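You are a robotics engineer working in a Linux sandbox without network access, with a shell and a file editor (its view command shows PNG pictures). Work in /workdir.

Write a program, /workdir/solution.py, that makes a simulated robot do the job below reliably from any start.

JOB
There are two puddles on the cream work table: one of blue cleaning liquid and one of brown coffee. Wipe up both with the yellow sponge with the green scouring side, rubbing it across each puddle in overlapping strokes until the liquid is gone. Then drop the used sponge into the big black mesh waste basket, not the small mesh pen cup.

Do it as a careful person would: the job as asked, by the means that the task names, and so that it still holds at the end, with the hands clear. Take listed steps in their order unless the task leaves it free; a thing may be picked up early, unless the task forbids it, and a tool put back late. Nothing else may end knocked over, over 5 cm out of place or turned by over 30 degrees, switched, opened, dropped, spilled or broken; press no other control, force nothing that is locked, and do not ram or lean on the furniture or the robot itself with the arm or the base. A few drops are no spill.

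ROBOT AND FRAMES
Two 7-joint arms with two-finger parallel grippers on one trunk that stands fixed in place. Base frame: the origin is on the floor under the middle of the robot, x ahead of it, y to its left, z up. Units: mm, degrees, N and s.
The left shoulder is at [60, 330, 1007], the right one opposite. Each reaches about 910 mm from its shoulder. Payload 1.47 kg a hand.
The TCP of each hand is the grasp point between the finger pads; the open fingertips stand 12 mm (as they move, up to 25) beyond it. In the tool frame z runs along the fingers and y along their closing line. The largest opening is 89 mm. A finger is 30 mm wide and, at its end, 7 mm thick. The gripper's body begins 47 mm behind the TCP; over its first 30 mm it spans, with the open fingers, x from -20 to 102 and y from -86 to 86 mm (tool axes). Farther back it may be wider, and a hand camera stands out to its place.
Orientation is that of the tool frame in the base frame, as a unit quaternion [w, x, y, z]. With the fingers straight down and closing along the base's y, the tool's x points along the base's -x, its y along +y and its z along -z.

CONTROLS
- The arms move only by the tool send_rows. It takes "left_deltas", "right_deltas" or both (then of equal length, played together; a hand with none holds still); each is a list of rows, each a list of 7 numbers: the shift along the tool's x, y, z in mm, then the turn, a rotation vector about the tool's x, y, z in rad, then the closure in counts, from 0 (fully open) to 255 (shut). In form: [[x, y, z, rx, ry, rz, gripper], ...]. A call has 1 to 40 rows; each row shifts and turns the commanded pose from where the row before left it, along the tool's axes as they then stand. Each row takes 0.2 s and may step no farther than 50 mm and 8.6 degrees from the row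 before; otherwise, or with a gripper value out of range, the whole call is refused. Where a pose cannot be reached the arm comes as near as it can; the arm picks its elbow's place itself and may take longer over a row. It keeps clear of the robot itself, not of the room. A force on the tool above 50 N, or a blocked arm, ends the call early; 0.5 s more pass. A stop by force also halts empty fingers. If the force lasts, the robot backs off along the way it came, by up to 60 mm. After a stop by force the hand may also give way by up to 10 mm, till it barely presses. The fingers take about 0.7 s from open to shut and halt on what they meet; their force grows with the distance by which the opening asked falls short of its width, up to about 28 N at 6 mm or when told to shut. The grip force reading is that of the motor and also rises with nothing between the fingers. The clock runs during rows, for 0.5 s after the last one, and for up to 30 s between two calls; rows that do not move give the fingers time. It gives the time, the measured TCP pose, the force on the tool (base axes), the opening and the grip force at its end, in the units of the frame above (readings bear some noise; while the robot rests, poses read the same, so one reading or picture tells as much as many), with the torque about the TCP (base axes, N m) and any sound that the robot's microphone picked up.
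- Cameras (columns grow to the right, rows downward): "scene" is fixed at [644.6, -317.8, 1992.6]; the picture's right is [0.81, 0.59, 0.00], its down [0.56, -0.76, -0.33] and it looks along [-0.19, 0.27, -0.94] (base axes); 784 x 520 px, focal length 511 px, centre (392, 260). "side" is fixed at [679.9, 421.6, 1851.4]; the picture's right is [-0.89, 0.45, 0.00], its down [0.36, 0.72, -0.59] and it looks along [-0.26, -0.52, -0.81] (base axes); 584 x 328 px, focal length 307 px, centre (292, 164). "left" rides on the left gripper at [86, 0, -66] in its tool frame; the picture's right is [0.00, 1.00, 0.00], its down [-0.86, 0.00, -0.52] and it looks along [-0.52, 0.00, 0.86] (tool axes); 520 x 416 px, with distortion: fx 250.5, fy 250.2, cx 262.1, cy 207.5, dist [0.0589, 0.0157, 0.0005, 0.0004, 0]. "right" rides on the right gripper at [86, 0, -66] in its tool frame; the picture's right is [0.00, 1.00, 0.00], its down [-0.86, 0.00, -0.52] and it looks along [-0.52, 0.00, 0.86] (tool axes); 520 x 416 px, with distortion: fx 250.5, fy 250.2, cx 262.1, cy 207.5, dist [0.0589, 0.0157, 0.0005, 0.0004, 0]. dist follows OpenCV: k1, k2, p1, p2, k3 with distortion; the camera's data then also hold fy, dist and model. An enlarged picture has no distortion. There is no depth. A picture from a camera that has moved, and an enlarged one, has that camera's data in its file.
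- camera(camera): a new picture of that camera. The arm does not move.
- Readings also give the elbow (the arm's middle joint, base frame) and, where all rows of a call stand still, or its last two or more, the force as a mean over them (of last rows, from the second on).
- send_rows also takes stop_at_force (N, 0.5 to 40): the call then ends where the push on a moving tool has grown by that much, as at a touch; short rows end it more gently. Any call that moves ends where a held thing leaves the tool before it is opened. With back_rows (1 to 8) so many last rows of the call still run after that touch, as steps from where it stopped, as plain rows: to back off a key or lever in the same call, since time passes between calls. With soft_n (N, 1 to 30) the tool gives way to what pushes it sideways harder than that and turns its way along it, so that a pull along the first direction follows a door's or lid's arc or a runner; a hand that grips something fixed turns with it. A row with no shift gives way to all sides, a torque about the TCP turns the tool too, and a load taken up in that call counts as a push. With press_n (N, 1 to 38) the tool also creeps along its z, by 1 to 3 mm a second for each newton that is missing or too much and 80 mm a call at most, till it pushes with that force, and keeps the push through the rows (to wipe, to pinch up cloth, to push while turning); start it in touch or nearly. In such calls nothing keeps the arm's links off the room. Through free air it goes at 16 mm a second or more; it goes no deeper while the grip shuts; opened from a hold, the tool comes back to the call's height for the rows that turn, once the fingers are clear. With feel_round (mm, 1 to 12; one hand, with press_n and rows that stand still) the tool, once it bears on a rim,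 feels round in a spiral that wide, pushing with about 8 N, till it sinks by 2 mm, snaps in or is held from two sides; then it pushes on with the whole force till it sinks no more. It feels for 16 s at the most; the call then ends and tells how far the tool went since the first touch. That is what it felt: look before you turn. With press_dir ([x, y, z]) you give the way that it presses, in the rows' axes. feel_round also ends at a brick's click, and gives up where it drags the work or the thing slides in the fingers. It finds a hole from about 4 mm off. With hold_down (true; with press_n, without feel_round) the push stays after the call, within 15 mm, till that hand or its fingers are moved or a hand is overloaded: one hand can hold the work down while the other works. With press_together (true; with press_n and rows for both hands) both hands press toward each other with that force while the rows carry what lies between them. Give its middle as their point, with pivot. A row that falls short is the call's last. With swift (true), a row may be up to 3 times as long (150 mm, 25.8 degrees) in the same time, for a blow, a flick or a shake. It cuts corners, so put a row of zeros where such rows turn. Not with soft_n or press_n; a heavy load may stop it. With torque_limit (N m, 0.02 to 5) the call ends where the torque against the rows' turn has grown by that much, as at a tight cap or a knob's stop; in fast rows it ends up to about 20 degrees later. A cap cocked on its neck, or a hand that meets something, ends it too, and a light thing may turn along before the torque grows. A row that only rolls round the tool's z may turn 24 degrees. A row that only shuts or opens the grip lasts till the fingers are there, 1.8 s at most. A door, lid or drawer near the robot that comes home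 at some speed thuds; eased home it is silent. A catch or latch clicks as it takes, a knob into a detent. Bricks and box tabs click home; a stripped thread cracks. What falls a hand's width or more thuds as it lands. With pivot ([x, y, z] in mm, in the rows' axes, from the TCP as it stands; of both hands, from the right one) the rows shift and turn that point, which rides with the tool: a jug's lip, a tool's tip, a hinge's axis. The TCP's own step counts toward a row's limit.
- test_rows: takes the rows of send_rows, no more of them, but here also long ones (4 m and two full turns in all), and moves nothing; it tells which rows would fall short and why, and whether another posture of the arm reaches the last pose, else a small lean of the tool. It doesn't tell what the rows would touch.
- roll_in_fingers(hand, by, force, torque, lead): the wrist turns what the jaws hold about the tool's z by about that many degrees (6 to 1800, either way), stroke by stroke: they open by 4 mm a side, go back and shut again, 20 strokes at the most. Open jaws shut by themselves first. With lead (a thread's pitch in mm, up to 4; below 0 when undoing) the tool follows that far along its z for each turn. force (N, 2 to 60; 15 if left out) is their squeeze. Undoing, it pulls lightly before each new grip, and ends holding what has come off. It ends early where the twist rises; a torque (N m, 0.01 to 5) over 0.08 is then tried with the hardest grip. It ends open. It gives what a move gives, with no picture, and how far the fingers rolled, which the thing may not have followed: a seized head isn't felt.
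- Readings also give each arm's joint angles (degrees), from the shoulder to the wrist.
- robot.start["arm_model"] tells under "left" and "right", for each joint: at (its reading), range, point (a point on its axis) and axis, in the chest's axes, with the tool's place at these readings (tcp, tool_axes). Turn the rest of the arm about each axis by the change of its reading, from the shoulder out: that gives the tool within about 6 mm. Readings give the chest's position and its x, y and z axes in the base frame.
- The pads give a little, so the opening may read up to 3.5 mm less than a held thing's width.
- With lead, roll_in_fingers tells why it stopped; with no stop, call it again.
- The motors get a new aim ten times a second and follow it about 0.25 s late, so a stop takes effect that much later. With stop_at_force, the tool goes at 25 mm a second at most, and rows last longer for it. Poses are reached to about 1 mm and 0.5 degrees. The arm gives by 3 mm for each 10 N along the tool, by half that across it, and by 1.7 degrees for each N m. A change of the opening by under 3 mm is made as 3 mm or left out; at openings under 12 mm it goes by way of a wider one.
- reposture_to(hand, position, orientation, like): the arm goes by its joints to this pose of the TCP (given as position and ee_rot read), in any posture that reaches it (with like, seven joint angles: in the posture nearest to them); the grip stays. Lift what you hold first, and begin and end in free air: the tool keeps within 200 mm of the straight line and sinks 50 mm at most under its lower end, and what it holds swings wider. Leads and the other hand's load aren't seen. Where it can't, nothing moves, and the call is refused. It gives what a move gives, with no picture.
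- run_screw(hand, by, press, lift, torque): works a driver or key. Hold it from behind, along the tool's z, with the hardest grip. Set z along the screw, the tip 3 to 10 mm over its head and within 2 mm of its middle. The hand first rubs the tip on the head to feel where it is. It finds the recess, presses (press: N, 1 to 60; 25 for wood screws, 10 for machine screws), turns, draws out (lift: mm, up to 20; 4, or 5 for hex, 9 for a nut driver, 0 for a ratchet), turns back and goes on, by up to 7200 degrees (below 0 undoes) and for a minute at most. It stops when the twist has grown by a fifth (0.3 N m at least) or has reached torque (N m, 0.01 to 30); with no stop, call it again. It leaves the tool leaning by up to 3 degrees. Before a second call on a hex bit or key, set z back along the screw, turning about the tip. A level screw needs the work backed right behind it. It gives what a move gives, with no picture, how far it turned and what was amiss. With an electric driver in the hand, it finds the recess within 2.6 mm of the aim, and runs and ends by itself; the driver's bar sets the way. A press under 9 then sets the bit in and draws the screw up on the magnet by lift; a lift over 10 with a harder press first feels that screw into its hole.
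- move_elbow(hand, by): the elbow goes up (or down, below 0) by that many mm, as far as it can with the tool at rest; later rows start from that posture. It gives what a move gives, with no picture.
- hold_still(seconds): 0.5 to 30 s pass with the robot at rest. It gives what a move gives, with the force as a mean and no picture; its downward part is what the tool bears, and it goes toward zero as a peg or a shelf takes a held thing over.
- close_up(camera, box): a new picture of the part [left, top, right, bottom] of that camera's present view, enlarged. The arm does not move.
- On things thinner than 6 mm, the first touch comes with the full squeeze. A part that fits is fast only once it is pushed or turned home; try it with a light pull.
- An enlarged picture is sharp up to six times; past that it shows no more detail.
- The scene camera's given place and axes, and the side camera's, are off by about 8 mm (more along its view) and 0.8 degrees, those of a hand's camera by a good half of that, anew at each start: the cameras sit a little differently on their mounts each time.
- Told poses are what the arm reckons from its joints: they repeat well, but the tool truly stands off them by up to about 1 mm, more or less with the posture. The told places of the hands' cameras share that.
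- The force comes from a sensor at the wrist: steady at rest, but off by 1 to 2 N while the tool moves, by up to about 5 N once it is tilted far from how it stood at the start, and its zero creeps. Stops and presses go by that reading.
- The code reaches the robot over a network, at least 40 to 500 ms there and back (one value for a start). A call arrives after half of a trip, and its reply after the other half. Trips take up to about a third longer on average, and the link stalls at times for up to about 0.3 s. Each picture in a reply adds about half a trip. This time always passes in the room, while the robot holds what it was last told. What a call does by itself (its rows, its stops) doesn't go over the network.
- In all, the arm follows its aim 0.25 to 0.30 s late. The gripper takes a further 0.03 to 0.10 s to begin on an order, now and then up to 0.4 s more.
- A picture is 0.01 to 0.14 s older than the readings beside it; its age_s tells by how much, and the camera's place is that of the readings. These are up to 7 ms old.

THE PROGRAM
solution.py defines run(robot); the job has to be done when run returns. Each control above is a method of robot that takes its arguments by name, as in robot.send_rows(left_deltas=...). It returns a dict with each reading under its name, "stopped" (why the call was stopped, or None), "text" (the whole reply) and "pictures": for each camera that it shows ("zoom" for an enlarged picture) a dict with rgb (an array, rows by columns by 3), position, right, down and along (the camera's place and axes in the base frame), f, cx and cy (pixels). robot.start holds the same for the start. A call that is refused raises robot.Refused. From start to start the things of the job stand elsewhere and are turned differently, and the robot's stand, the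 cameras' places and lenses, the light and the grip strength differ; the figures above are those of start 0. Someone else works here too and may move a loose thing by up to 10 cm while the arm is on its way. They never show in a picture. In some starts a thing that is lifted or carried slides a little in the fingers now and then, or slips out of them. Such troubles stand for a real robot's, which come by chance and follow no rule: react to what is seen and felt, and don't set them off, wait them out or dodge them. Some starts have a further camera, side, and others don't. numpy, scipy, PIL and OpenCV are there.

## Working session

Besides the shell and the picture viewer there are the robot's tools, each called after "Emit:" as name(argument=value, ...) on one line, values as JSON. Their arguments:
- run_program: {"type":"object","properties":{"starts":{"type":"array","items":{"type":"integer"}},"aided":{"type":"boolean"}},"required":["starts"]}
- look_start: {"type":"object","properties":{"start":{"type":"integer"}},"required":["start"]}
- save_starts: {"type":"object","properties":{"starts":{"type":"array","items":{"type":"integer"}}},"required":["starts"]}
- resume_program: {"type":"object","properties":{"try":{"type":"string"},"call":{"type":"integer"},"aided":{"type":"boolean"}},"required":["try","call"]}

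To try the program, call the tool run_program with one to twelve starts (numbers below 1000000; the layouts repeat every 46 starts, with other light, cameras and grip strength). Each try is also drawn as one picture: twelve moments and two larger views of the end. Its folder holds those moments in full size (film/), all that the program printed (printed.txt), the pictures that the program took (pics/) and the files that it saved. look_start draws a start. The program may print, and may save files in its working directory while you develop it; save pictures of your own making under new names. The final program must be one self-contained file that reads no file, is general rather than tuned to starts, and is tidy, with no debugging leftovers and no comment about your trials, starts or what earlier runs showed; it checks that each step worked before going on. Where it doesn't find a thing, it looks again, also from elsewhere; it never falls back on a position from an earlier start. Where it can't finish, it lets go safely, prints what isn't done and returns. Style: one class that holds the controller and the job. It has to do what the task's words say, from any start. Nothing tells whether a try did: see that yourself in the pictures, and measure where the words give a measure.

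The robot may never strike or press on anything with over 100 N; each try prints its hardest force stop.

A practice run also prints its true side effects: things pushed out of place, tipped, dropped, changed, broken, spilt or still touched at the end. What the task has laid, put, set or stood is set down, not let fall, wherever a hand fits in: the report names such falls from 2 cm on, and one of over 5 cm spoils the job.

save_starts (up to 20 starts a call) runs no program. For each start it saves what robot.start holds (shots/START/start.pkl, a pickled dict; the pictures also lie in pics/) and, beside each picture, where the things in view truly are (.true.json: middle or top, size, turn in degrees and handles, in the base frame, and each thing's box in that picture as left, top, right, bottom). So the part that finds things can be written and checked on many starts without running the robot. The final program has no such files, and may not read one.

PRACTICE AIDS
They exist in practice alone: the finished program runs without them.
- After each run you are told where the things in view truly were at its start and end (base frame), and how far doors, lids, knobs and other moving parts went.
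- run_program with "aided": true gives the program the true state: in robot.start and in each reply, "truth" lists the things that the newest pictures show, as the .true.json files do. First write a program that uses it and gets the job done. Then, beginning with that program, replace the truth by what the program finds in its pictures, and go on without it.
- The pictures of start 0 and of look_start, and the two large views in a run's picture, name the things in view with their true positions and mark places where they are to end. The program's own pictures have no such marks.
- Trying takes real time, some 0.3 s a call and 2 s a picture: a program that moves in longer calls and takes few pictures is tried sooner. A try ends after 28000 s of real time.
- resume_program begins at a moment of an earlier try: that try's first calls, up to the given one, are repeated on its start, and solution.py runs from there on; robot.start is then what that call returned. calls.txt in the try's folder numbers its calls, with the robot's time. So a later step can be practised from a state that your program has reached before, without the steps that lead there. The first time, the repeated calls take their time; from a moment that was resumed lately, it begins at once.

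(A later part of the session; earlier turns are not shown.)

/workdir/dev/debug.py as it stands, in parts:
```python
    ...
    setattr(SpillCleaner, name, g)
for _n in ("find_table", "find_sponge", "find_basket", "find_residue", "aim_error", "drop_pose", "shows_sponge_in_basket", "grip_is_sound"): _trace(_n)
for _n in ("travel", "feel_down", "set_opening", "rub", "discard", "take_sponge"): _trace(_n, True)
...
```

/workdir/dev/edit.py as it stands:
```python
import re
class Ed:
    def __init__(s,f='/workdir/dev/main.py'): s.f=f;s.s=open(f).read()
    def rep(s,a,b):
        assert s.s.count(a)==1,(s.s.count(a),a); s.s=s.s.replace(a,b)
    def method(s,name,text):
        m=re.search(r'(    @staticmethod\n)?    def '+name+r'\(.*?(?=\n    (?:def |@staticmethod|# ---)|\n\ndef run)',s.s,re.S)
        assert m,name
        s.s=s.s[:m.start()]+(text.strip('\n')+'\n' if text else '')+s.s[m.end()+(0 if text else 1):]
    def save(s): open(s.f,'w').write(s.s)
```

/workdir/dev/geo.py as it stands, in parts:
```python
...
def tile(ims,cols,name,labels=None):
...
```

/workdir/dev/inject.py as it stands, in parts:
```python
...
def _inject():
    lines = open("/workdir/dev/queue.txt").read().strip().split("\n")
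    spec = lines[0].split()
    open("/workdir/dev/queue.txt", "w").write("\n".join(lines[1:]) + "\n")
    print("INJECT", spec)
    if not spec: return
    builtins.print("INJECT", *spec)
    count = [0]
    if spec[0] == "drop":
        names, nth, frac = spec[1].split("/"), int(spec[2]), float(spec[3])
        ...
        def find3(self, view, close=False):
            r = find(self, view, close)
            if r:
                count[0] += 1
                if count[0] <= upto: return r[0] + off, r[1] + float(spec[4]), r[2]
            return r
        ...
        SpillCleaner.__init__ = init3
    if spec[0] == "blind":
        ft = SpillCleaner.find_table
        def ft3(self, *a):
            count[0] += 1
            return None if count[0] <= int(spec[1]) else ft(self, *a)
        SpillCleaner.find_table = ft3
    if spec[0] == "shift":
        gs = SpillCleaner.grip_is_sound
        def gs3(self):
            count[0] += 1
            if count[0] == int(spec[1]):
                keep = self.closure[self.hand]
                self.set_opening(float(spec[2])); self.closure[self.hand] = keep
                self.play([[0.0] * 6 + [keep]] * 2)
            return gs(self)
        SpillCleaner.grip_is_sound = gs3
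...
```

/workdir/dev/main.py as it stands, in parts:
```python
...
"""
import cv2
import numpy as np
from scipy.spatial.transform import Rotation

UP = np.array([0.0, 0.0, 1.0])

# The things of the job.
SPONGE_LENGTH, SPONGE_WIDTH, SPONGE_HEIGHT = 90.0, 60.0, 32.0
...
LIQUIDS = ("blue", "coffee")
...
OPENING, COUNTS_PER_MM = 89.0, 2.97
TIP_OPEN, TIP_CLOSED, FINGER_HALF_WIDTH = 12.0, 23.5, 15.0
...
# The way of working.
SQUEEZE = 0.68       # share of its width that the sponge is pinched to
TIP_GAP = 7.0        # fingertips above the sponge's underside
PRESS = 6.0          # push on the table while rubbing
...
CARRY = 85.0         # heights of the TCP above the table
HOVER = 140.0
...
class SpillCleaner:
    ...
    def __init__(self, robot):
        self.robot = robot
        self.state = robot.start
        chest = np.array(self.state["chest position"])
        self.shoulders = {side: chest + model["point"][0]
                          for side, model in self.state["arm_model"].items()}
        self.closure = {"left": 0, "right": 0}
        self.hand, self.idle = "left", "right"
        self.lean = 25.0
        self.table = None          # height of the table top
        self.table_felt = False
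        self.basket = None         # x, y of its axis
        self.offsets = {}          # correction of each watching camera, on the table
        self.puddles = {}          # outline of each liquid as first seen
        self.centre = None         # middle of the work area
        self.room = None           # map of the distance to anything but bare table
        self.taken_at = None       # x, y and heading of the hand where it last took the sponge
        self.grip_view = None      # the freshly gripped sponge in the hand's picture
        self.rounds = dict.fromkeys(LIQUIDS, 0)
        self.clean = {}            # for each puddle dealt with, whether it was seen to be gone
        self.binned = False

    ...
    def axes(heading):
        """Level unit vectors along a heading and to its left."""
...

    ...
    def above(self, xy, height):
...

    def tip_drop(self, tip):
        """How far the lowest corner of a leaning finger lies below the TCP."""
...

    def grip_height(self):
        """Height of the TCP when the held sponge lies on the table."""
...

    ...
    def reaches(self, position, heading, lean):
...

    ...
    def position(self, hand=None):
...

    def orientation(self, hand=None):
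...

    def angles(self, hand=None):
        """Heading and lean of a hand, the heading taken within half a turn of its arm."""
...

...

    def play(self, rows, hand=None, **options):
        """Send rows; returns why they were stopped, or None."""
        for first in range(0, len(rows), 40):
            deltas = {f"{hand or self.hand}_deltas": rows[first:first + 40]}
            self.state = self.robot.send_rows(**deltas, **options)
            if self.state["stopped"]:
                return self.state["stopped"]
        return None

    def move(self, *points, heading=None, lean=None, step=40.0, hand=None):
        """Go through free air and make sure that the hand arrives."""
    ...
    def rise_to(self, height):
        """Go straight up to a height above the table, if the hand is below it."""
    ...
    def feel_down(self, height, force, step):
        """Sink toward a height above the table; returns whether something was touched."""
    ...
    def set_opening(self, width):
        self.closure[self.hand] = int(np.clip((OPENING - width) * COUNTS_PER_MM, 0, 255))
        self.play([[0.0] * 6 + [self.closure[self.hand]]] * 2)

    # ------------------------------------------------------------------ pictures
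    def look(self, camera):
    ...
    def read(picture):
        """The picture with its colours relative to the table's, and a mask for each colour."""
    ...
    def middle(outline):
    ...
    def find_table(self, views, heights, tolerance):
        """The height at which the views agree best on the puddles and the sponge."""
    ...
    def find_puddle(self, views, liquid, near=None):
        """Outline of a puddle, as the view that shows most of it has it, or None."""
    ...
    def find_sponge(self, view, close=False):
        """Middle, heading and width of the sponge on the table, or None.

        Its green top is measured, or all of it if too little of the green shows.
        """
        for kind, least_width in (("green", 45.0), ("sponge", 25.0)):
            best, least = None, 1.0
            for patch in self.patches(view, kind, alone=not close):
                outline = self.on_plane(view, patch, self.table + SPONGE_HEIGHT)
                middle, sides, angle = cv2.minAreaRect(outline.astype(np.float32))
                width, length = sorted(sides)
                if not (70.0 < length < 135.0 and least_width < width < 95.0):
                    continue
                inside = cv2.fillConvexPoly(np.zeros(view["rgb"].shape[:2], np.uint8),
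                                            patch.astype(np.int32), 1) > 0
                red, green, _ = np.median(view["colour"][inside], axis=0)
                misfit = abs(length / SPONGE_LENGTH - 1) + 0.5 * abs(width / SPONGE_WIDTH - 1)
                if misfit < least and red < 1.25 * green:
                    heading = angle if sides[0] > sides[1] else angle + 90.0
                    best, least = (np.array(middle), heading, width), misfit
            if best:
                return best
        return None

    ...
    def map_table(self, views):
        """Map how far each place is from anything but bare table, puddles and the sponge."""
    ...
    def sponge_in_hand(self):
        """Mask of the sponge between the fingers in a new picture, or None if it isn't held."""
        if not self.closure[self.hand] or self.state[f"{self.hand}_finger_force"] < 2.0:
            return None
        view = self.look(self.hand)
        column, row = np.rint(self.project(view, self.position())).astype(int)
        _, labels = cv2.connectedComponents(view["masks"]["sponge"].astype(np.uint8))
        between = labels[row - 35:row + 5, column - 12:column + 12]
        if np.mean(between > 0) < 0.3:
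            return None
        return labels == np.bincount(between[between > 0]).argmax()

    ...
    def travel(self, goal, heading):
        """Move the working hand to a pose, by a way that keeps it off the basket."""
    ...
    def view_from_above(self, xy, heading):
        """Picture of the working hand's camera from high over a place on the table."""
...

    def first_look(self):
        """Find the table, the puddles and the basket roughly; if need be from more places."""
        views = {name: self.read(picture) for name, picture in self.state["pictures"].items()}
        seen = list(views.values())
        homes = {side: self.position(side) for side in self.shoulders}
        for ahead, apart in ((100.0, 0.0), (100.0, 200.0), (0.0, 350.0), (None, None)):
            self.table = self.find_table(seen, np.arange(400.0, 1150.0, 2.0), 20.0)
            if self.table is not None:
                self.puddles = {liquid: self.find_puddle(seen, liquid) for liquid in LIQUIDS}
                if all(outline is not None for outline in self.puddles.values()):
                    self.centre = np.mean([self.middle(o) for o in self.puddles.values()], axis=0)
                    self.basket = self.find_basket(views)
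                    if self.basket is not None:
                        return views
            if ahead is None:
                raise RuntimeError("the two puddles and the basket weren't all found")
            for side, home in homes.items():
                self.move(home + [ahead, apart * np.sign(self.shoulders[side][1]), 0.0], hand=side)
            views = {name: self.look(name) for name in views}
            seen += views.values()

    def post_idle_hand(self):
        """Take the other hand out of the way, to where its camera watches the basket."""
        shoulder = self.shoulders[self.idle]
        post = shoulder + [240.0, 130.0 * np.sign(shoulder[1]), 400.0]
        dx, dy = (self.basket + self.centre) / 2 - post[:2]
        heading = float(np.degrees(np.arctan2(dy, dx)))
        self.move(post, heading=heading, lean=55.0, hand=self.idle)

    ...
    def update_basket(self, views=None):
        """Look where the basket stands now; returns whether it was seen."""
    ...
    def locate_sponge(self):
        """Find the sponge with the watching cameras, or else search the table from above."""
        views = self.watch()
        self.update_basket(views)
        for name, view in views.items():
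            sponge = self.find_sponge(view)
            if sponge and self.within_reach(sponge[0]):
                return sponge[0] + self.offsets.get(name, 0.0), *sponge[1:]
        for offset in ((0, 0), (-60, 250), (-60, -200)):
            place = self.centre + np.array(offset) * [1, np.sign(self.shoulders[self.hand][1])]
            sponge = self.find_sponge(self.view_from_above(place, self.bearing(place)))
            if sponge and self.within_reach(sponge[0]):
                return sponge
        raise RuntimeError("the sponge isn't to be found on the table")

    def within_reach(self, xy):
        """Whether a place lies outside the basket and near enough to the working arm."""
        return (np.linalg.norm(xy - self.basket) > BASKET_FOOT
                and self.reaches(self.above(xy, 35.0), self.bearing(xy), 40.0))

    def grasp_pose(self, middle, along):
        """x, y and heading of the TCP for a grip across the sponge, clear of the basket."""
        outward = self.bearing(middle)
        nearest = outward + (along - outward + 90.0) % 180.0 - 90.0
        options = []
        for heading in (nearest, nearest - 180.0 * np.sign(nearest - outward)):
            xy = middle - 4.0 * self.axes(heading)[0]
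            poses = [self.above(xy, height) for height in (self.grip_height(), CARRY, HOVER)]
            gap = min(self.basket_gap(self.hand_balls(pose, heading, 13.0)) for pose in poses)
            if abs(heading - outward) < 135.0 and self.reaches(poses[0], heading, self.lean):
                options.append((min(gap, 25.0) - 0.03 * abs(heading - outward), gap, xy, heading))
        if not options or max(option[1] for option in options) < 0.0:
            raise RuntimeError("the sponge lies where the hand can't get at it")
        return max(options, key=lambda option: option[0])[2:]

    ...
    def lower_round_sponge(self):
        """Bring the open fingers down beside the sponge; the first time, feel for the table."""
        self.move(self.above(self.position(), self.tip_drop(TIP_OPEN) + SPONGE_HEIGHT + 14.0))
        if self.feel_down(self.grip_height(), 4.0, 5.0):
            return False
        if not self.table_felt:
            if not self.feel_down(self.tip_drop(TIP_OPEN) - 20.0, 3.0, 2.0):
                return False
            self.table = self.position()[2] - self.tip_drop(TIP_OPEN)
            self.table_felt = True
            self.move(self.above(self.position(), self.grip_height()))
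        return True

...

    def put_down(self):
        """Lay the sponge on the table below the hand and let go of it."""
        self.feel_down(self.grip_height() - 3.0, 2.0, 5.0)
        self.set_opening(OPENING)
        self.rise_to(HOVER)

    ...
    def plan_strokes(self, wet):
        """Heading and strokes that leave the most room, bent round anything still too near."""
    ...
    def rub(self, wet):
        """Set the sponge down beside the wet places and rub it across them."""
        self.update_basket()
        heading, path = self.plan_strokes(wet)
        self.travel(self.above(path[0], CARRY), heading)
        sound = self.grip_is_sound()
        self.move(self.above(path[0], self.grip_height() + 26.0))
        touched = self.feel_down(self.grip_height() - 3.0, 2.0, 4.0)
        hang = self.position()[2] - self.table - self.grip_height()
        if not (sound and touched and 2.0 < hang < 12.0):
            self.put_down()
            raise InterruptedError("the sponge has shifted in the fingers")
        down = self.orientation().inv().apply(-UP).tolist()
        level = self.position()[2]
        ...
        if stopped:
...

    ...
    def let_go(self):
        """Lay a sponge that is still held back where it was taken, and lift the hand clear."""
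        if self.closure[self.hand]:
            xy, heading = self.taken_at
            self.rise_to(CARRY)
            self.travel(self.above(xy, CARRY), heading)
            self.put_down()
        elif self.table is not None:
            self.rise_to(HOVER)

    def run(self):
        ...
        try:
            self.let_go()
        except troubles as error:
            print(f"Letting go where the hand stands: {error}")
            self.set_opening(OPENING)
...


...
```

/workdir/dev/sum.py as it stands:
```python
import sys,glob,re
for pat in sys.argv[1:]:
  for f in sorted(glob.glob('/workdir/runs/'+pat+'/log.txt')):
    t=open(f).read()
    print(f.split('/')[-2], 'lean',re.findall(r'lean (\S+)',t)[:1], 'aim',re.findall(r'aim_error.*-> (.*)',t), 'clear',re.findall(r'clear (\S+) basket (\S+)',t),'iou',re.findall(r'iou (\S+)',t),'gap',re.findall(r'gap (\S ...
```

Emit:
run_program(starts=[138,139,141,143,145,147,149,152])

```text
start 138: the program ran to its end; ended at 124 s after 57 calls; force stops 0; side effects: none; picture: runs/013_start138/film.png
truly, at the start (base frame, mm): sponge middle [443.0, 40.0, 863.0]; waste paper basket middle [534.0, -218.0, 992.0], turned -92.0 degrees
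truly, at the end (base frame, mm): sponge middle [544.0, -233.0, 867.0]; waste paper basket middle [534.0, -218.0, 992.0], turned -92.0 degrees; red fine liner middle [707.0, -65.0, 917.0], turned -90.0 degrees; blue fine liner middle [707.0, -93.0, 917.0], turned -90.0 degrees; hex key middle [669.0, 365.0, 849.0], turned -88.0 degrees
truly, parts that move: second right small parts cabinet drawer slides from 0 (shut) to 125 (open) mm: 0 at the start, 0 to 0 on the way, 0 at the end; plot key slides from 0 (shut) to 3 (open) mm: -0 at the start, -0 to -0 on the way, -0 at the end; stop key slides from 0 (shut) to 3 (open) mm: -0 at the start, -0 to -0 on the way, -0 at the end; ink pad lid turns from 0 (shut) to 170 (open) degrees: -0 at the start, -0 to -0 on the way, -0 at the end; pen key slides from 0 (shut) to 3 (open) mm: -0 at the start, -0 to -0 on the way, -0 at the end; park key slides from 0 (shut) to 3 (open) mm: -0 at the start, -0 to -0 on the way, -0 at the end; third right small parts cabinet drawer slides from 0 (shut) to 125 (open) mm: 0 at the start, 0 to 0 on the way, 0 at the end; bottom right small parts cabinet drawer slides from 0 (shut) to 125 (open) mm: 0 at the start, 0 to 0 on the way, 0 at the end
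INJECT shift 2 59 noside
Done.

start 139: the program ran to its end; ended at 95 s after 63 calls; force stops 0; side effects: none; picture: runs/013_start139/film.png
truly, at the start (base frame, mm): sponge middle [549.0, 157.0, 863.0]; waste paper basket middle [540.0, -250.0, 992.0], turned -90.0 degrees
truly, at the end (base frame, mm): sponge middle [532.0, -291.0, 867.0]; waste paper basket middle [540.0, -250.0, 992.0], turned -90.0 degrees; red fine liner middle [707.0, -65.0, 917.0], turned -90.0 degrees; blue fine liner middle [707.0, -93.0, 917.0], turned -90.0 degrees; pen stand middle [705.0, -135.0, 879.0], turned -90.0 degrees; hex key middle [669.0, 365.0, 849.0], turned -88.0 degrees; second right small parts cabinet drawer middle [935.0, 354.0, 1022.0], slid to 0.0 (shut 0.0, open 125.0)
truly, parts that move: second right small parts cabinet drawer slides from 0 (shut) to 125 (open) mm: 0 at the start, 0 to 0 on the way, 0 at the end; third right small parts cabinet drawer slides from 0 (shut) to 125 (open) mm: 0 at the start, 0 to 0 on the way, 0 at the end; ink pad lid turns from 0 (shut) to 170 (open) degrees: -0 at the start, -0 to -0 on the way, -0 at the end; bottom right small parts cabinet drawer slides from 0 (shut) to 125 (open) mm: 0 at the start, 0 to 0 on the way, 0 at the end; plot key slides from 0 (shut) to 3 (open) mm: -0 at the start, -0 to -0 on the way, -0 at the end; stop key slides from 0 (shut) to 3 (open) mm: -0 at the start, -0 to -0 on the way, -0 at the end; pen key slides from 0 (shut) to 3 (open) mm: -0 at the start, -0 to -0 on the way, -0 at the end; third third small parts cabinet drawer slides from 0 (shut) to 125 (open) mm: 0 at the start, 0 to 0 on the way, 0 at the end
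INJECT short 9 noside
Done.

start 141: the program ran to its end; ended at 94 s after 53 calls; force stops 0; side effects: none; picture: runs/013_start141/film.png
truly, at the start (base frame, mm): sponge middle [576.0, 214.0, 863.0]; waste paper basket middle [563.0, -297.0, 992.0], turned 84.0 degrees
truly, at the end (base frame, mm): sponge middle [578.0, 212.0, 863.0]; waste paper basket middle [563.0, -297.0, 992.0], turned 84.0 degrees; hex key middle [719.0, 315.0, 849.0], turned -88.0 degrees; cross screwdriver middle [755.0, 420.0, 862.0], turned -87.0 degrees; red fine liner middle [757.0, -115.0, 917.0], turned -90.0 degrees; pencil middle [718.0, 540.0, 851.0], turned -88.0 degrees; blue fine liner middle [757.0, -143.0, 917.0], turned -90.0 degrees; rubber stamp middle [965.0, 95.0, 886.0], turned -87.0 degrees; second right small parts cabinet drawer middle [985.0, 304.0, 1022.0], slid to 0.0 (shut 0.0, open 125.0); third right small parts cabinet drawer middle [985.0, 304.0, 949.0], slid to 0.0 (shut 0.0, open 125.0); pen pot middle [990.0, 190.0, 896.0], turned -90.0 degrees; top right small parts cabinet drawer middle [985.0, 304.0, 1095.0], slid to 0.0 (shut 0.0, open 125.0); bottom right small parts cabinet drawer middle [985.0, 304.0, 876.0], slid to 0.0 (shut 0.0, open 125.0); pen stand middle [755.0, -185.0, 879.0], turned -90.0 degrees
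truly, parts that move: top right small parts cabinet drawer slides from 0 (shut) to 125 (open) mm: 0 at the start, 0 to 0 on the way, 0 at the end; second right small parts cabinet drawer slides from 0 (shut) to 125 (open) mm: 0 at the start, 0 to 0 on the way, 0 at the end; top third small parts cabinet drawer slides from 0 (shut) to 125 (open) mm: 0 at the start, 0 to 0 on the way, 0 at the end; third right small parts cabinet drawer slides from 0 (shut) to 125 (open) mm: 0 at the start, 0 to 0 on the way, 0 at the end; bottom right small parts cabinet drawer slides from 0 (shut) to 125 (open) mm: 0 at the start, 0 to 0 on the way, 0 at the end; ink pad lid turns from 0 (shut) to 170 (open) degrees: -0 at the start, -0 to -0 on the way, -0 at the end; plot key slides from 0 (shut) to 3 (open) mm: -0 at the start, -0 to -0 on the way, -0 at the end; stop key slides from 0 (shut) to 3 (open) mm: -0 at the start, -0 to -0 on the way, -0 at the end
INJECT giveup
Giving up: injected
Not done: dropping the sponge into the basket

start 143: the program ran to its end; ended at 125 s after 80 calls; force stops 0; side effects: none; picture: runs/013_start143/film.png
truly, at the start (base frame, mm): sponge middle [519.0, 430.0, 863.0]; waste paper basket middle [590.0, -250.0, 992.0], turned -90.0 degrees
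truly, at the end (base frame, mm): sponge middle [594.0, -248.0, 867.0]; waste paper basket middle [590.0, -250.0, 992.0], turned -90.0 degrees; red fine liner middle [757.0, -65.0, 917.0], turned -90.0 degrees; blue fine liner middle [757.0, -93.0, 917.0], turned -90.0 degrees; top right small parts cabinet drawer middle [985.0, 354.0, 1095.0], slid to 0.0 (shut 0.0, open 125.0); second right small parts cabinet drawer middle [985.0, 354.0, 1022.0], slid to 0.0 (shut 0.0, open 125.0); hex key middle [719.0, 365.0, 849.0], turned -88.0 degrees; pen stand middle [755.0, -135.0, 879.0], turned -90.0 degrees
truly, parts that move: top right small parts cabinet drawer slides from 0 (shut) to 125 (open) mm: 0 at the start, 0 to 0 on the way, 0 at the end; second right small parts cabinet drawer slides from 0 (shut) to 125 (open) mm: 0 at the start, 0 to 0 on the way, 0 at the end; top third small parts cabinet drawer slides from 0 (shut) to 125 (open) mm: 0 at the start, 0 to 0 on the way, 0 at the end; third right small parts cabinet drawer slides from 0 (shut) to 125 (open) mm: 0 at the start, 0 to 0 on the way, 0 at the end; second third small parts cabinet drawer slides from 0 (shut) to 125 (open) mm: 0 at the start, 0 to 0 on the way, 0 at the end; ink pad lid turns from 0 (shut) to 170 (open) degrees: -0 at the start, -0 to -0 on the way, -0 at the end; plot key slides from 0 (shut) to 3 (open) mm: -0 at the start, -0 to -0 on the way, -0 at the end; stop key slides from 0 (shut) to 3 (open) mm: -0 at the start, -0 to -0 on the way, -0 at the end
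INJECT tumble 2 roll 5
Carrying on after a setback: injected tumble
Done.

start 145: the program ran to its end; ended at 445 s after 304 calls; force stops 0; side effects: none; picture: runs/013_start145/film.png
truly, at the start (base frame, mm): sponge middle [545.0, 155.0, 863.0]; waste paper basket middle [538.0, -243.0, 992.0], turned 1.0 degrees
truly, at the end (base frame, mm): sponge middle [644.0, 118.0, 894.0]; waste paper basket middle [538.0, -243.0, 992.0], turned 1.0 degrees; red fine liner middle [707.0, -65.0, 917.0], turned -90.0 degrees; blue fine liner middle [707.0, -93.0, 917.0], turned -90.0 degrees; hex key middle [669.0, 365.0, 849.0], turned -88.0 degrees; rubber stamp middle [915.0, 145.0, 886.0], turned -87.0 degrees; pen stand middle [705.0, -135.0, 879.0], turned -90.0 degrees; ink pad lid middle [928.0, 35.0, 868.0], turned to -0.0 degrees (shut 0.0, open 170.0); ink pad middle [931.0, 35.0, 855.0], turned -90.0 degrees; pen pot middle [940.0, 240.0, 896.0], turned -90.0 degrees; eraser middle [978.0, 145.0, 853.0], turned -80.0 degrees; second right small parts cabinet drawer middle [935.0, 354.0, 1022.0], slid to 0.0 (shut 0.0, open 125.0); third right small parts cabinet drawer middle [935.0, 354.0, 949.0], slid to 0.0 (shut 0.0, open 125.0); cross screwdriver middle [705.0, 470.0, 862.0], turned -87.0 degrees; top right small parts cabinet drawer middle [935.0, 354.0, 1095.0], slid to 0.0 (shut 0.0, open 125.0); bottom right small parts cabinet drawer middle [935.0, 354.0, 876.0], slid to 0.0 (shut 0.0, open 125.0)
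truly, parts that move: top right small parts cabinet drawer slides from 0 (shut) to 125 (open) mm: 0 at the start, 0 to 0 on the way, 0 at the end; second right small parts cabinet drawer slides from 0 (shut) to 125 (open) mm: 0 at the start, 0 to 0 on the way, 0 at the end; top third small parts cabinet drawer slides from 0 (shut) to 125 (open) mm: 0 at the start, 0 to 0 on the way, 0 at the end; third right small parts cabinet drawer slides from 0 (shut) to 125 (open) mm: 0 at the start, 0 to 0 on the way, 0 at the end; ink pad lid turns from 0 (shut) to 170 (open) degrees: -0 at the start, -0 to -0 on the way, -0 at the end; bottom right small parts cabinet drawer slides from 0 (shut) to 125 (open) mm: 0 at the start, 0 to 0 on the way, 0 at the end; plot key slides from 0 (shut) to 3 (open) mm: -0 at the start, -0 to -0 on the way, -0 at the end; stop key slides from 0 (shut) to 3 (open) mm: -0 at the start, -0 to -0 on the way, -0 at the end
INJECT tumble 2 roll 9 noside
Carrying on after a setback: injected tumble
Carrying on after a setback: the sponge didn't come up with the fingers
Carrying on after a setback: the sponge didn't come up with the fingers
Carrying on after a setback: the sponge didn't come up with the fingers
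Carrying on after a setback: the sponge didn't come up with the fingers
Carrying on after a setback: the sponge didn't come up with the fingers
Carrying on after a setback: the sponge didn't come up with the fingers
Carrying on after a setback: the sponge didn't come up with the fingers
Carrying on after a setback: the sponge didn't come up with the fingers
Carrying on after a setback: the sponge didn't come up with the fingers
Carrying on after a setback: the sponge didn't come up with the fingers
Carrying on after a setback: the sponge didn't come up with the fingers
Not done: wiping up the blue puddle, wiping up the coffee puddle, dropping the sponge into the basket

start 147: the program ran to its end; ended at 74 s after 57 calls; force stops 0; side effects: none; picture: runs/013_start147/film.png
truly, at the start (base frame, mm): sponge middle [503.0, 343.0, 863.0]; waste paper basket middle [541.0, -246.0, 992.0], turned -92.0 degrees
truly, at the end (base frame, mm): sponge middle [544.0, -256.0, 867.0]; waste paper basket middle [542.0, -247.0, 992.0], turned -92.0 degrees; red fine liner middle [707.0, -65.0, 917.0], turned -90.0 degrees; blue fine liner middle [707.0, -93.0, 917.0], turned -90.0 degrees; top right small parts cabinet drawer middle [935.0, 354.0, 1095.0], slid to 0.0 (shut 0.0, open 125.0); hex key middle [669.0, 365.0, 849.0], turned -88.0 degrees
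truly, parts that move: top right small parts cabinet drawer slides from 0 (shut) to 125 (open) mm: 0 at the start, 0 to 0 on the way, 0 at the end; second right small parts cabinet drawer slides from 0 (shut) to 125 (open) mm: 0 at the start, 0 to 0 on the way, 0 at the end; top third small parts cabinet drawer slides from 0 (shut) to 125 (open) mm: 0 at the start, 0 to 0 on the way, 0 at the end; third right small parts cabinet drawer slides from 0 (shut) to 125 (open) mm: 0 at the start, 0 to 0 on the way, 0 at the end; bottom right small parts cabinet drawer slides from 0 (shut) to 125 (open) mm: 0 at the start, 0 to 0 on the way, 0 at the end; third third small parts cabinet drawer slides from 0 (shut) to 125 (open) mm: 0 at the start, 0 to 0 on the way, 0 at the end; bottom third small parts cabinet drawer slides from 0 (shut) to 125 (open) mm: 0 at the start, 0 to 0 on the way, 0 at the end; ink pad lid turns from 0 (shut) to 170 (open) degrees: -0 at the start, -0 to -0 on the way, -0 at the end
INJECT short 22
Done.

start 149: the program ran to its end; ended at 3 s after 3 calls; force stops 0; side effects: sponge was laid on the spill, not wiped over it; picture: runs/013_start149/film.png
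truly, at the start (base frame, mm): sponge middle [634.0, 168.0, 863.0]; waste paper basket middle [590.0, -250.0, 992.0], turned -90.0 degrees
truly, at the end (base frame, mm): sponge middle [634.0, 168.0, 863.0]; waste paper basket middle [590.0, -250.0, 992.0], turned -90.0 degrees
INJECT blind 3 noside
Giving up: the hand fell short of its goal
Not done: wiping up the blue puddle, wiping up the coffee puddle, dropping the sponge into the basket

start 152: the program ran to its end; ended at 4 s after 3 calls; force stops 0; side effects: sponge was laid on the spill, not wiped over it; picture: runs/013_start152/film.png
truly, at the start (base frame, mm): sponge middle [542.0, 187.0, 863.0]; waste paper basket middle [640.0, -250.0, 992.0], turned -90.0 degrees
truly, at the end (base frame, mm): sponge middle [542.0, 187.0, 863.0]; waste paper basket middle [640.0, -250.0, 992.0], turned -90.0 degrees
INJECT blind 1 noside
Giving up: the hand fell short of its goal
Not done: wiping up the blue puddle, wiping up the coffee puddle, dropping the sponge into the basket
```

```bash
cd /workdir && python dev/sum.py '013_start13[89]' '013_start14[37]' | cut -c1-520; cat runs/013_start149/log.txt runs/013_start149/calls.txt; grep -A26 DROPPED runs/013_start145/log.txt | cut -c1-170; cd dev; python - <<'EOF'
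import glob,cv2,os
from geo import tile
fs=sorted(glob.glob('/workdir/runs/013_start145/pics/0[4-8]*_left.png'))[:6]+sorted(glob.glob('/workdir/runs/013_start143/pics/0[4-8]*_left.png'))[:6]
tile([cv2.resize(cv2.imread(f)[:,:,::-1],None,fx=.6,fy=.6) for f in fs],6,'/workdir/view/a.png',[f.split('/')[-3][9:]+' '+os.path.basename(f)[:-4] for f in fs])
EOF
```

```text
013_start138 lean ['25.0'] aim ['(1.4, 2.2, 0.0)', '(0.4, 1.0, 0.1)'] clear [('18', '18'), ('34', '207')] iou ['0.961', '0.964', '0.944'] gap ['8.0', '8.0'] g ['6.7'] res ['[]', '[]'] ["INJECT ['shift', '2', '59', 'noside']"]
013_start139 lean ['25.0'] aim ['(2.8, 1.9, 0.8)', '(1.8, 0.5, 0.1)'] clear [('30', '43'), ('33', '241'), ('12', '15')] iou ['0.976', '0.971', '0.975', '0.936'] gap ['10.3', '10.2', '8.6'] g ['5.9'] res ['[]', '<(634, 2)>', '[]'] ["INJECT ['short', '9', 'noside']"]
013_start143 lean ['25.0'] aim ['(14.1, 1.3, 0.6)', '(2.6, 1.4, 0.0)', '(2.7, 4.0, 1.1)', '(1.4, 0.2, 0.2)'] clear [('32', '36'), ('36', '237')] iou ['0.990', '0.945', '0.970', '0.950'] gap ['8.0', '6.7'] g ['6.5', '6.7'] res ['[]', '[]'] ["INJECT ['tumble', '2', 'roll', '5']", 'DROPPED at [ 694.2  131.8 1017.8]', 'Carrying on after a setback: injected tumble']
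013_start147 lean ['25.0'] aim ['(2.4, 0.8, 1.2)', '(1.6, 1.3, 0.0)'] clear [('33', '38'), ('36', '243')] iou ['0.970', '0.962', '0.928'] gap ['8.9', '8.9'] g ['6.2'] res ['[]', '[]'] ["INJECT ['short', '22']"]
INJECT ['blind', '3', 'noside']
Giving up: the hand fell short of its goal
Not done: wiping up the blue puddle, wiping up the coffee puddle, dropping the sponge into the basket
1 1.4 s send_rows
2 2.5 s send_rows
3 3.3 s send_rows
   DROPPED at [ 630.8  123.3 1016.7]
Carrying on after a setback: injected tumble
  74.6 set_opening(89.0) -> None | p[630.8, 123.3, 1016.7] F[-0.3, -0.1, 0.1] w88.5 g0.0 q[-8, 9, 30, 108, -7, 39, 5]
  74.6 find_basket -> [ 536.4 -244. ]
  74.6 find_sponge -> ([646.8 119.8], 54.3, 57.9)
  78.6 travel([648.4 126.2 987.1], 54.3) -> None | p[648.2, 124.9, 986.3] F[-0.6, 0.2, -0.5] w88.5 g0.1 q[16, 27, 15, 82, -33, 72, 94]
  78.6 find_sponge -> ([633.5 108.2], 73.4, 45.4)
  78.6 aim_error([633.5 108.2], 73.4) -> (26.1, 2.2, 19.1)
  84.2 travel([634.7 112.  987.1], -106.6) -> None | p[634.8, 113.5, 987.4] F[0.0, -0.3, 0.7] w88.5 g0.0 q[-23, 38, 50, 78, -4, 73, -85]
  84.2 find_sponge -> ([659.3 130.8], 72.6, 56.8)
  84.2 aim_error([659.3 130.8], 72.6) -> (27.7, 18.5, 0.6)
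  86.2 travel([660.5 134.6 987.1], -107.4) -> None | p[660.0, 133.1, 988.0] F[-0.1, -0.4, 0.2] w88.5 g0.1 q[-19, 43, 48, 68, -6, 79, -87]
  86.2 find_sponge -> ([658.5 134.4], 73.4, 66.8)
  86.2 aim_error([658.5 134.4], 73.4) -> (4.8, 1.8, 1.0)
  91.5 feel_down(34.6, 4.0, 5.0) -> False | p[660.3, 140.2, 882.1] F[0.0, 0.1, 1.9] w88.5 g0.0 q[-23, 48, 47, 81, -9, 64, -89]
  91.5 find_sponge -> ([646.1 134.5], 72.4, 81.9)
  91.5 aim_error([646.1 134.5], 72.4) -> (5.5, 12.0, 1.2)
  94.0 travel([647.3 138.3 987.1], -107.6) -> None | p[647.1, 138.9, 987.3] F[-0.2, -0.2, 0.4] w88.5 g0.1 q[-23, 40, 50, 74, -5, 77, -88]
  94.0 find_sponge -> ([649.5 125.9], 72.9, 42.9)
  94.0 aim_error([649.5 125.9], 72.9) -> (7.7, 6.2, 0.5)
  98.5 feel_down(34.6, 4.0, 5.0) -> False | p[651.0, 129.4, 882.1] F[0.1, 0.5, 3.1] w88.5 g0.0 q[-22, 46, 47, 82, -8, 64, -89]
  98.5 find_sponge -> ([647.8 130.1], 71.8, 71.4)
  98.5 aim_error([647.8 130.1], 71.8) -> (3.7, 3.3, 0.5)
 100.3 set_opening(40.8) -> None | p[650.9, 129.8, 881.6] F[0.1, 0.3, 3.0] w39.6 g0.0 q[-22, 46, 47, 82, -8, 64, -90]
Carrying on after a setback: the sponge didn't come up with the fingers
 102.9 set_opening(89.0) -> None | p[650.7, 129.5, 931.5] F[0.0, -0.3, 0.5] w88.8 g0.1 q[-22, 44, 48, 78, -6, 70, -88]
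 104.0 find_basket -> [ 536.4 -244. ]
```

View /workdir/view/a.png

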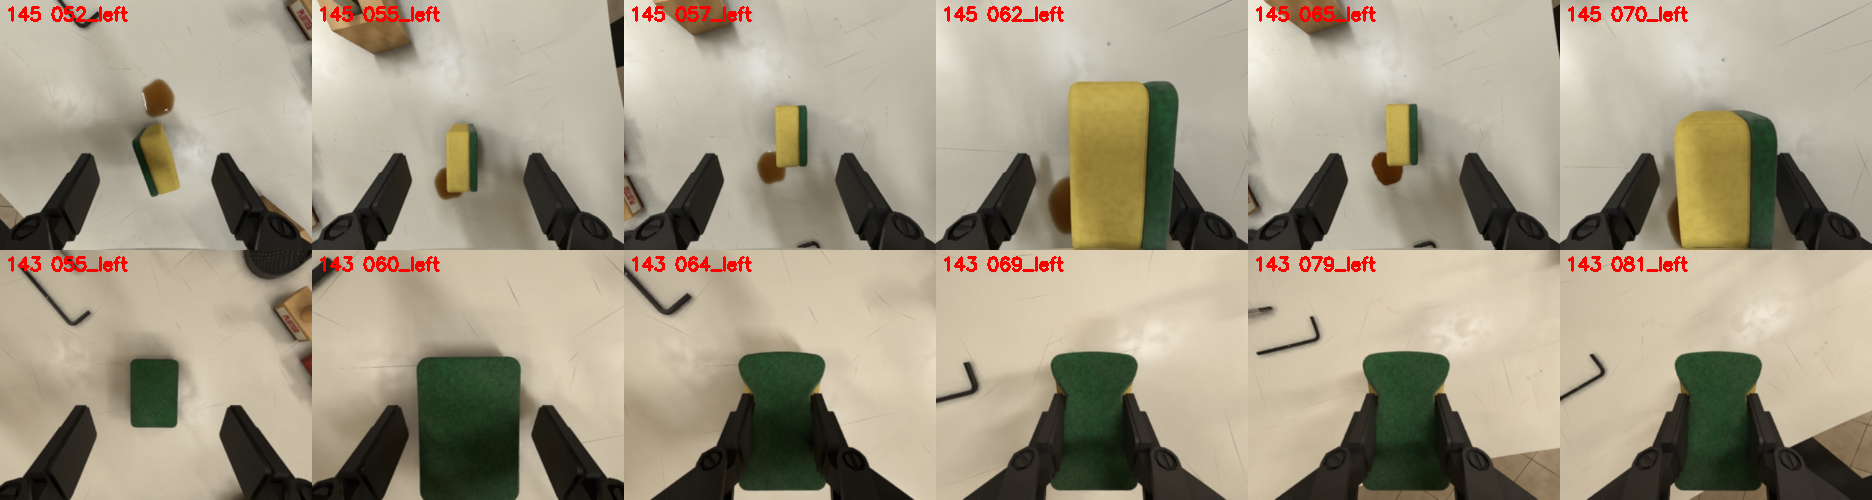

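```bash
cd /workdir && cat > dev/e11.py <<'EOF'
import sys; sys.path.insert(0,'/workdir/dev')
from edit import Ed
e=Ed()
e.method('post_idle_hand','')
e.method('first_look','''
    def post(self, hand, outward, target):
        """Lift a hand before and beside its shoulder, to where its camera overlooks a place."""
        shoulder = self.shoulders[hand]
        post = shoulder + [240.0, outward * np.sign(shoulder[1]), 400.0]
        dx, dy = target - post[:2]
        self.move(post, heading=float(np.degrees(np.arctan2(dy, dx))), lean=55.0, hand=hand)

    def find_work_area(self, seen, newest):
        """Find the table, the puddles and the basket roughly; returns whether all were found."""
        self.table = self.find_table(seen, np.arange(400.0, 1150.0, 2.0), 20.0)
        if self.table is None:
            return False
        self.puddles = {liquid: self.find_puddle(seen, liquid) for liquid in LIQUIDS}
        if any(outline is None for outline in self.puddles.values()):
            return False
        self.centre = np.mean([self.middle(outline) for outline in self.puddles.values()], axis=0)
        return self.update_basket(newest)

    def first_look(self):
        """Find the work area, if need be from more places; returns the newest views by name."""
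        views = {name: self.read(picture) for name, picture in self.state["pictures"].items()}
        seen = list(views.values())
        lookouts = [(130.0, 0.0), (-100.0, 0.0), (130.0, 1.5)]
        while not self.find_work_area(seen, views):
            if not lookouts:
                raise RuntimeError("the two puddles and the basket weren't all found")
            outward, spread = lookouts.pop(0)
            for hand, shoulder in self.shoulders.items():
                self.post(hand, outward, np.array([shoulder[0] + 550.0, spread * shoulder[1]]))
            views = {name: self.look(name) for name in views}
            seen += views.values()
        return views
''')
e.method('survey','''
    def choose_hand(self, spots):
        """Work with the nearer hand, leaning no more than it must to reach past the spots."""
        self.hand, self.idle = sorted(self.shoulders, key=lambda hand: max(
            np.linalg.norm(spot - self.shoulders[hand][:2]) for spot in spots))
        bearings = [self.bearing(spot) for spot in spots]
        poses = [(self.above(spot + 60.0 * self.axes(bearing)[0], 35.0), bearing)
                 for spot, bearing in zip(spots, bearings)]
        fitting = [lean for lean in LEANS if all(self.reaches(*pose, lean) for pose in poses)]
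        self.lean = min(fitting, default=max(LEANS))

    def align_camera(self, name, view):
        """Note how far off a watching camera sees the puddles that were measured from close by."""
        errors = []
        for liquid, outline in self.puddles.items():
            seen = self.find_puddle([view], liquid, self.middle(outline))
            if seen is not None:
                errors.append(self.middle(outline) - self.middle(seen))
        if errors:
            self.offsets[name] = np.mean(errors, axis=0)

    def survey(self):
        """Post the idle hand as a watcher, then measure the work area from close by."""
        watching = self.first_look()
        spots = [self.middle(self.puddles[liquid]) for liquid in LIQUIDS]
        self.choose_hand(spots)
        self.post(self.idle, 130.0, (self.basket + self.centre) / 2)
        watching[self.idle] = self.look(self.idle)
        del watching[self.hand]

        views = [self.view_from_above(spot, self.bearing(self.centre)) for spot in spots]
        self.table = self.find_table(views, self.table + np.arange(-50.0, 50.0), 4.0) or self.table
        for liquid, spot in zip(LIQUIDS, spots):
            outline = self.find_puddle(views, liquid, spot)
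            if outline is not None:
                self.puddles[liquid] = outline
        for name, view in watching.items():
            self.align_camera(name, view)
        self.map_table(views)
        self.update_basket(watching)
''')
e.rep('''SQUEEZE = 0.68 ''','''LEANS = (25.0, 30.0, 35.0, 40.0)
SQUEEZE = 0.68 ''')
e.rep("self.lean = 25.0\n","self.lean = min(LEANS)\n")
e.rep("self.bearing(xy), 40.0))","self.bearing(xy), max(LEANS)))")
e.method('take_sponge','''
    def tip_over(self):
        """Push a sponge that stands on edge between the fingers onto its flat side."""
        self.set_opening(OPENING)
        self.rise_to(self.tip_drop(TIP_OPEN) + 45.0)
        here = self.position()
        sideways = 75.0 * self.axes(self.angles()[0])[1]
        goal = max(here[:2] + sideways, here[:2] - sideways, key=self.room_at)
        self.move((*goal, here[2]), step=10.0)

    def pinch(self, width):
        """Shut the fingers on the sponge, lift it and see that it came along."""
        self.taken_at = self.position()[:2], self.angles()[0]
        self.set_opening(SQUEEZE * min(width, SPONGE_WIDTH))
        if not self.squeezes():
            self.tip_over()
            raise InterruptedError("the sponge didn't lie flat between the fingers")
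        self.rise_to(CARRY)
        self.grip_view = self.check_held()

    def take_sponge(self):
        """Grip the sponge across its width and lift it, checking the aim on the way down."""
        self.set_opening(OPENING)
        self.rise_to(HOVER)
        sponge = None
        for _ in range(8):
            xy, heading = self.grasp_pose(sponge or self.locate_sponge())
            self.travel(self.above(xy, HOVER), heading)
            sponge = self.find_sponge(self.look(self.hand))
            if not self.aims_at(sponge, 25.0, 25.0, 15.0):
                continue
            xy, heading = self.grasp_pose(sponge)
            self.move(self.above(xy, CARRY), heading=heading)
            lowered = self.lower_round_sponge()
            sponge = self.find_sponge(self.look(self.hand), close=True)
            if lowered and self.aims_at(sponge, 9.0, 7.0, 9.0):
                self.pinch(sponge.width)
                return
            self.rise_to(HOVER)
        raise InterruptedError("the fingers didn't get round the sponge")
''')
e.method('aim_error','''
    def aims_at(self, sponge, lengthwise, sideways, turn):
        """Whether a sponge was seen, lying where the fingers grip it to within these errors."""
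        if sponge is None:
            return False
        heading = self.angles()[0]
        ahead, left = self.axes(heading)
        offset = sponge.middle - GRIP_BEHIND * ahead - self.position()[:2]
        return (abs(offset @ ahead) < lengthwise and abs(offset @ left) < sideways
                and abs((sponge.heading - heading + 90.0) % 180.0 - 90.0) < turn)
''')
e.rep('''    def grasp_pose(self, middle, along):
        """x, y and heading of the TCP for a grip across the sponge, clear of the basket."""
        outward = self.bearing(middle)
        nearest = outward + (along - outward + 90.0) % 180.0 - 90.0
''','''    def grasp_pose(self, sponge):
        """x, y and heading of the TCP for a grip across the sponge, clear of the basket."""
        outward = self.bearing(sponge.middle)
        nearest = outward + (sponge.heading - outward + 90.0) % 180.0 - 90.0
''')
e.rep("xy = middle - 4.0 * self.axes(heading)[0]","xy = sponge.middle - GRIP_BEHIND * self.axes(heading)[0]")
e.rep('''TIP_GAP = 7.0 ''','''GRIP_BEHIND = 4.0    # TCP behind the sponge's middle
TIP_GAP = 7.0 ''')
e.rep("best, least = (np.array(middle), heading, width), misfit","best, least = Sponge(np.array(middle), heading, width), misfit")
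e.rep('''            if sponge and self.within_reach(sponge[0]):
                return sponge[0] + self.offsets.get(name, 0.0), *sponge[1:]
''','''            if sponge and self.within_reach(sponge.middle):
                return sponge._replace(middle=sponge.middle + self.offsets.get(name, 0.0))
''')
e.rep('''            if sponge and self.within_reach(sponge[0]):
                return sponge
''','''            if sponge and self.within_reach(sponge.middle):
                return sponge
''')
e.rep('''import cv2
''','''from collections import namedtuple

import cv2
''')
e.rep('''UP = np.array([0.0, 0.0, 1.0])
''','''Sponge = namedtuple("Sponge", "middle heading width")
UP = np.array([0.0, 0.0, 1.0])
''')
e.rep('''        """Middle, heading and width of the sponge on the table, or None.''','''        """The sponge as it lies on the table, or None.''')
e.rep('''        if not self.closure[self.hand] or self.state[f"{self.hand}_finger_force"] < 2.0:
            return None
''','''        if not self.squeezes():
            return None
''')
e.rep('''        self.play([[0.0] * 6 + [self.closure[self.hand]]] * 2)
''','''        self.play(self.pause())

    def squeezes(self):
        """Whether the fingers press on something."""
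        return self.closure[self.hand] > 0 and self.state[f"{self.hand}_finger_force"] > 2.0
''')
e.rep('''    def play(self, rows''','''    def pause(self):
        """Rows that keep the working hand where it is."""
        return [[0.0] * 6 + [self.closure[self.hand]] for _ in range(2)]

    def play(self, rows''')
e.method('let_go','')
e.method('put_down','''
    def put_back(self):
        """Lay the sponge down where it was taken, and lift the hand clear."""
        xy, heading = self.taken_at
        self.rise_to(CARRY)
        self.travel(self.above(xy, CARRY), heading)
        self.feel_down(self.grip_height() - 3.0, 2.0, 5.0)
        self.set_opening(OPENING)
        self.rise_to(HOVER)
''')
e.method('grip_is_sound','''
    def check_held(self):
        """Make sure that the sponge is between the fingers; returns its mask in the picture."""
        mask = self.sponge_in_hand()
        if mask is None:
            raise InterruptedError("the sponge isn't in the fingers")
        return mask

    def grip_is_sound(self):
        """Whether the sponge still sits in the fingers as it did when it was taken."""
        mask = self.check_held()
        return np.sum(mask & self.grip_view) > 0.85 * np.sum(mask | self.grip_view)
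''')
e.method('rub','''
    def touch_down(self):
        """Lower the sponge onto the table; returns whether it hangs below the fingers as it should."""
        self.move(self.above(self.position(), self.grip_height() + 26.0))
        touched = self.feel_down(self.grip_height() - 3.0, 2.0, 4.0)
        return touched and 2.0 < self.position()[2] - self.table - self.grip_height() < 12.0

    def rub(self, wet):
        """Set the sponge down beside the wet places and rub it across them."""
        self.update_basket()
        heading, path = self.plan_strokes(wet)
        self.travel(self.above(path[0], CARRY), heading)
        if not (self.grip_is_sound() and self.touch_down()):
            self.put_back()
            raise InterruptedError("the sponge has shifted in the fingers")
        down = self.orientation().inv().apply(-UP).tolist()
        level = self.position()[2]
        rows = self.rows([(*xy, level) for xy in path[1:]], heading, self.lean, step=20.0)
        stopped = self.play(self.pause() + rows, press_n=PRESS, press_dir=down)
        if stopped:
            raise InterruptedError(stopped)
        self.rise_to(CARRY)
''')
e.rep('''        self.grip_is_sound()
        self.move((*start''','''        self.check_held()
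        self.move((*start''')
e.rep('''        try:
            self.let_go()
        except troubles''','''        try:
            if self.closure[self.hand]:
                self.put_back()
            elif self.table is not None:
                self.rise_to(HOVER)
        except troubles''')
import re
e.s,n=re.subn(r'        self\.last_strength = .*\n','',e.s); assert n==1
e.save()
s=open('/workdir/dev/debug.py').read()
s=s.replace('"aim_error", ','"aims_at", ')
open('/workdir/dev/debug.py','w').write(s)
s=open('/workdir/dev/inject.py').read()
s=s.replace("return r[0] + off, r[1] + float(spec[4]), r[2]","return Sponge(r[0] + off, r[1] + float(spec[4]), r[2])")
s=s.replace('''                keep = self.closure[self.hand]
                self.set_opening(float(spec[2])); self.closure[self.hand] = keep
                self.play([[0.0] * 6 + [keep]] * 2)
''','''                return False
''')
open('/workdir/dev/inject.py','w').write(s)
s=open('/workdir/dev/sum.py').read().replace("re.findall(r'aim_error.*-> (.*)',t)","''.join(v[0] for v in re.findall(r'aims_at.*-> (.*)',t))")
open('/workdir/dev/sum.py','w').write(s)
EOF
cp dev/main.py dev/main_v2.py; python dev/e11.py && awk 'length>100{print FILENAME":"FNR": "length}' dev/main.py; python -m pyflakes dev/main.py 2>&1 | head; cat dev/main.py dev/debug.py dev/inject.py > solution.py; python -c "import ast;ast.parse(open('solution.py').read())"
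cat > dev/queue.txt <<'EOF'
blind 3 noside
blind 1 noside
tumble 2 roll 9
tumble 2 roll 9 noside
tumble 2 roll 7
shift 1 noside
EOF
```

```text
dev/main.py:766: 103
dev/main.py:791: 101
dev/main.py:833: 108
dev/main.py:834: 102
python3.13: No module named pyflakes
```

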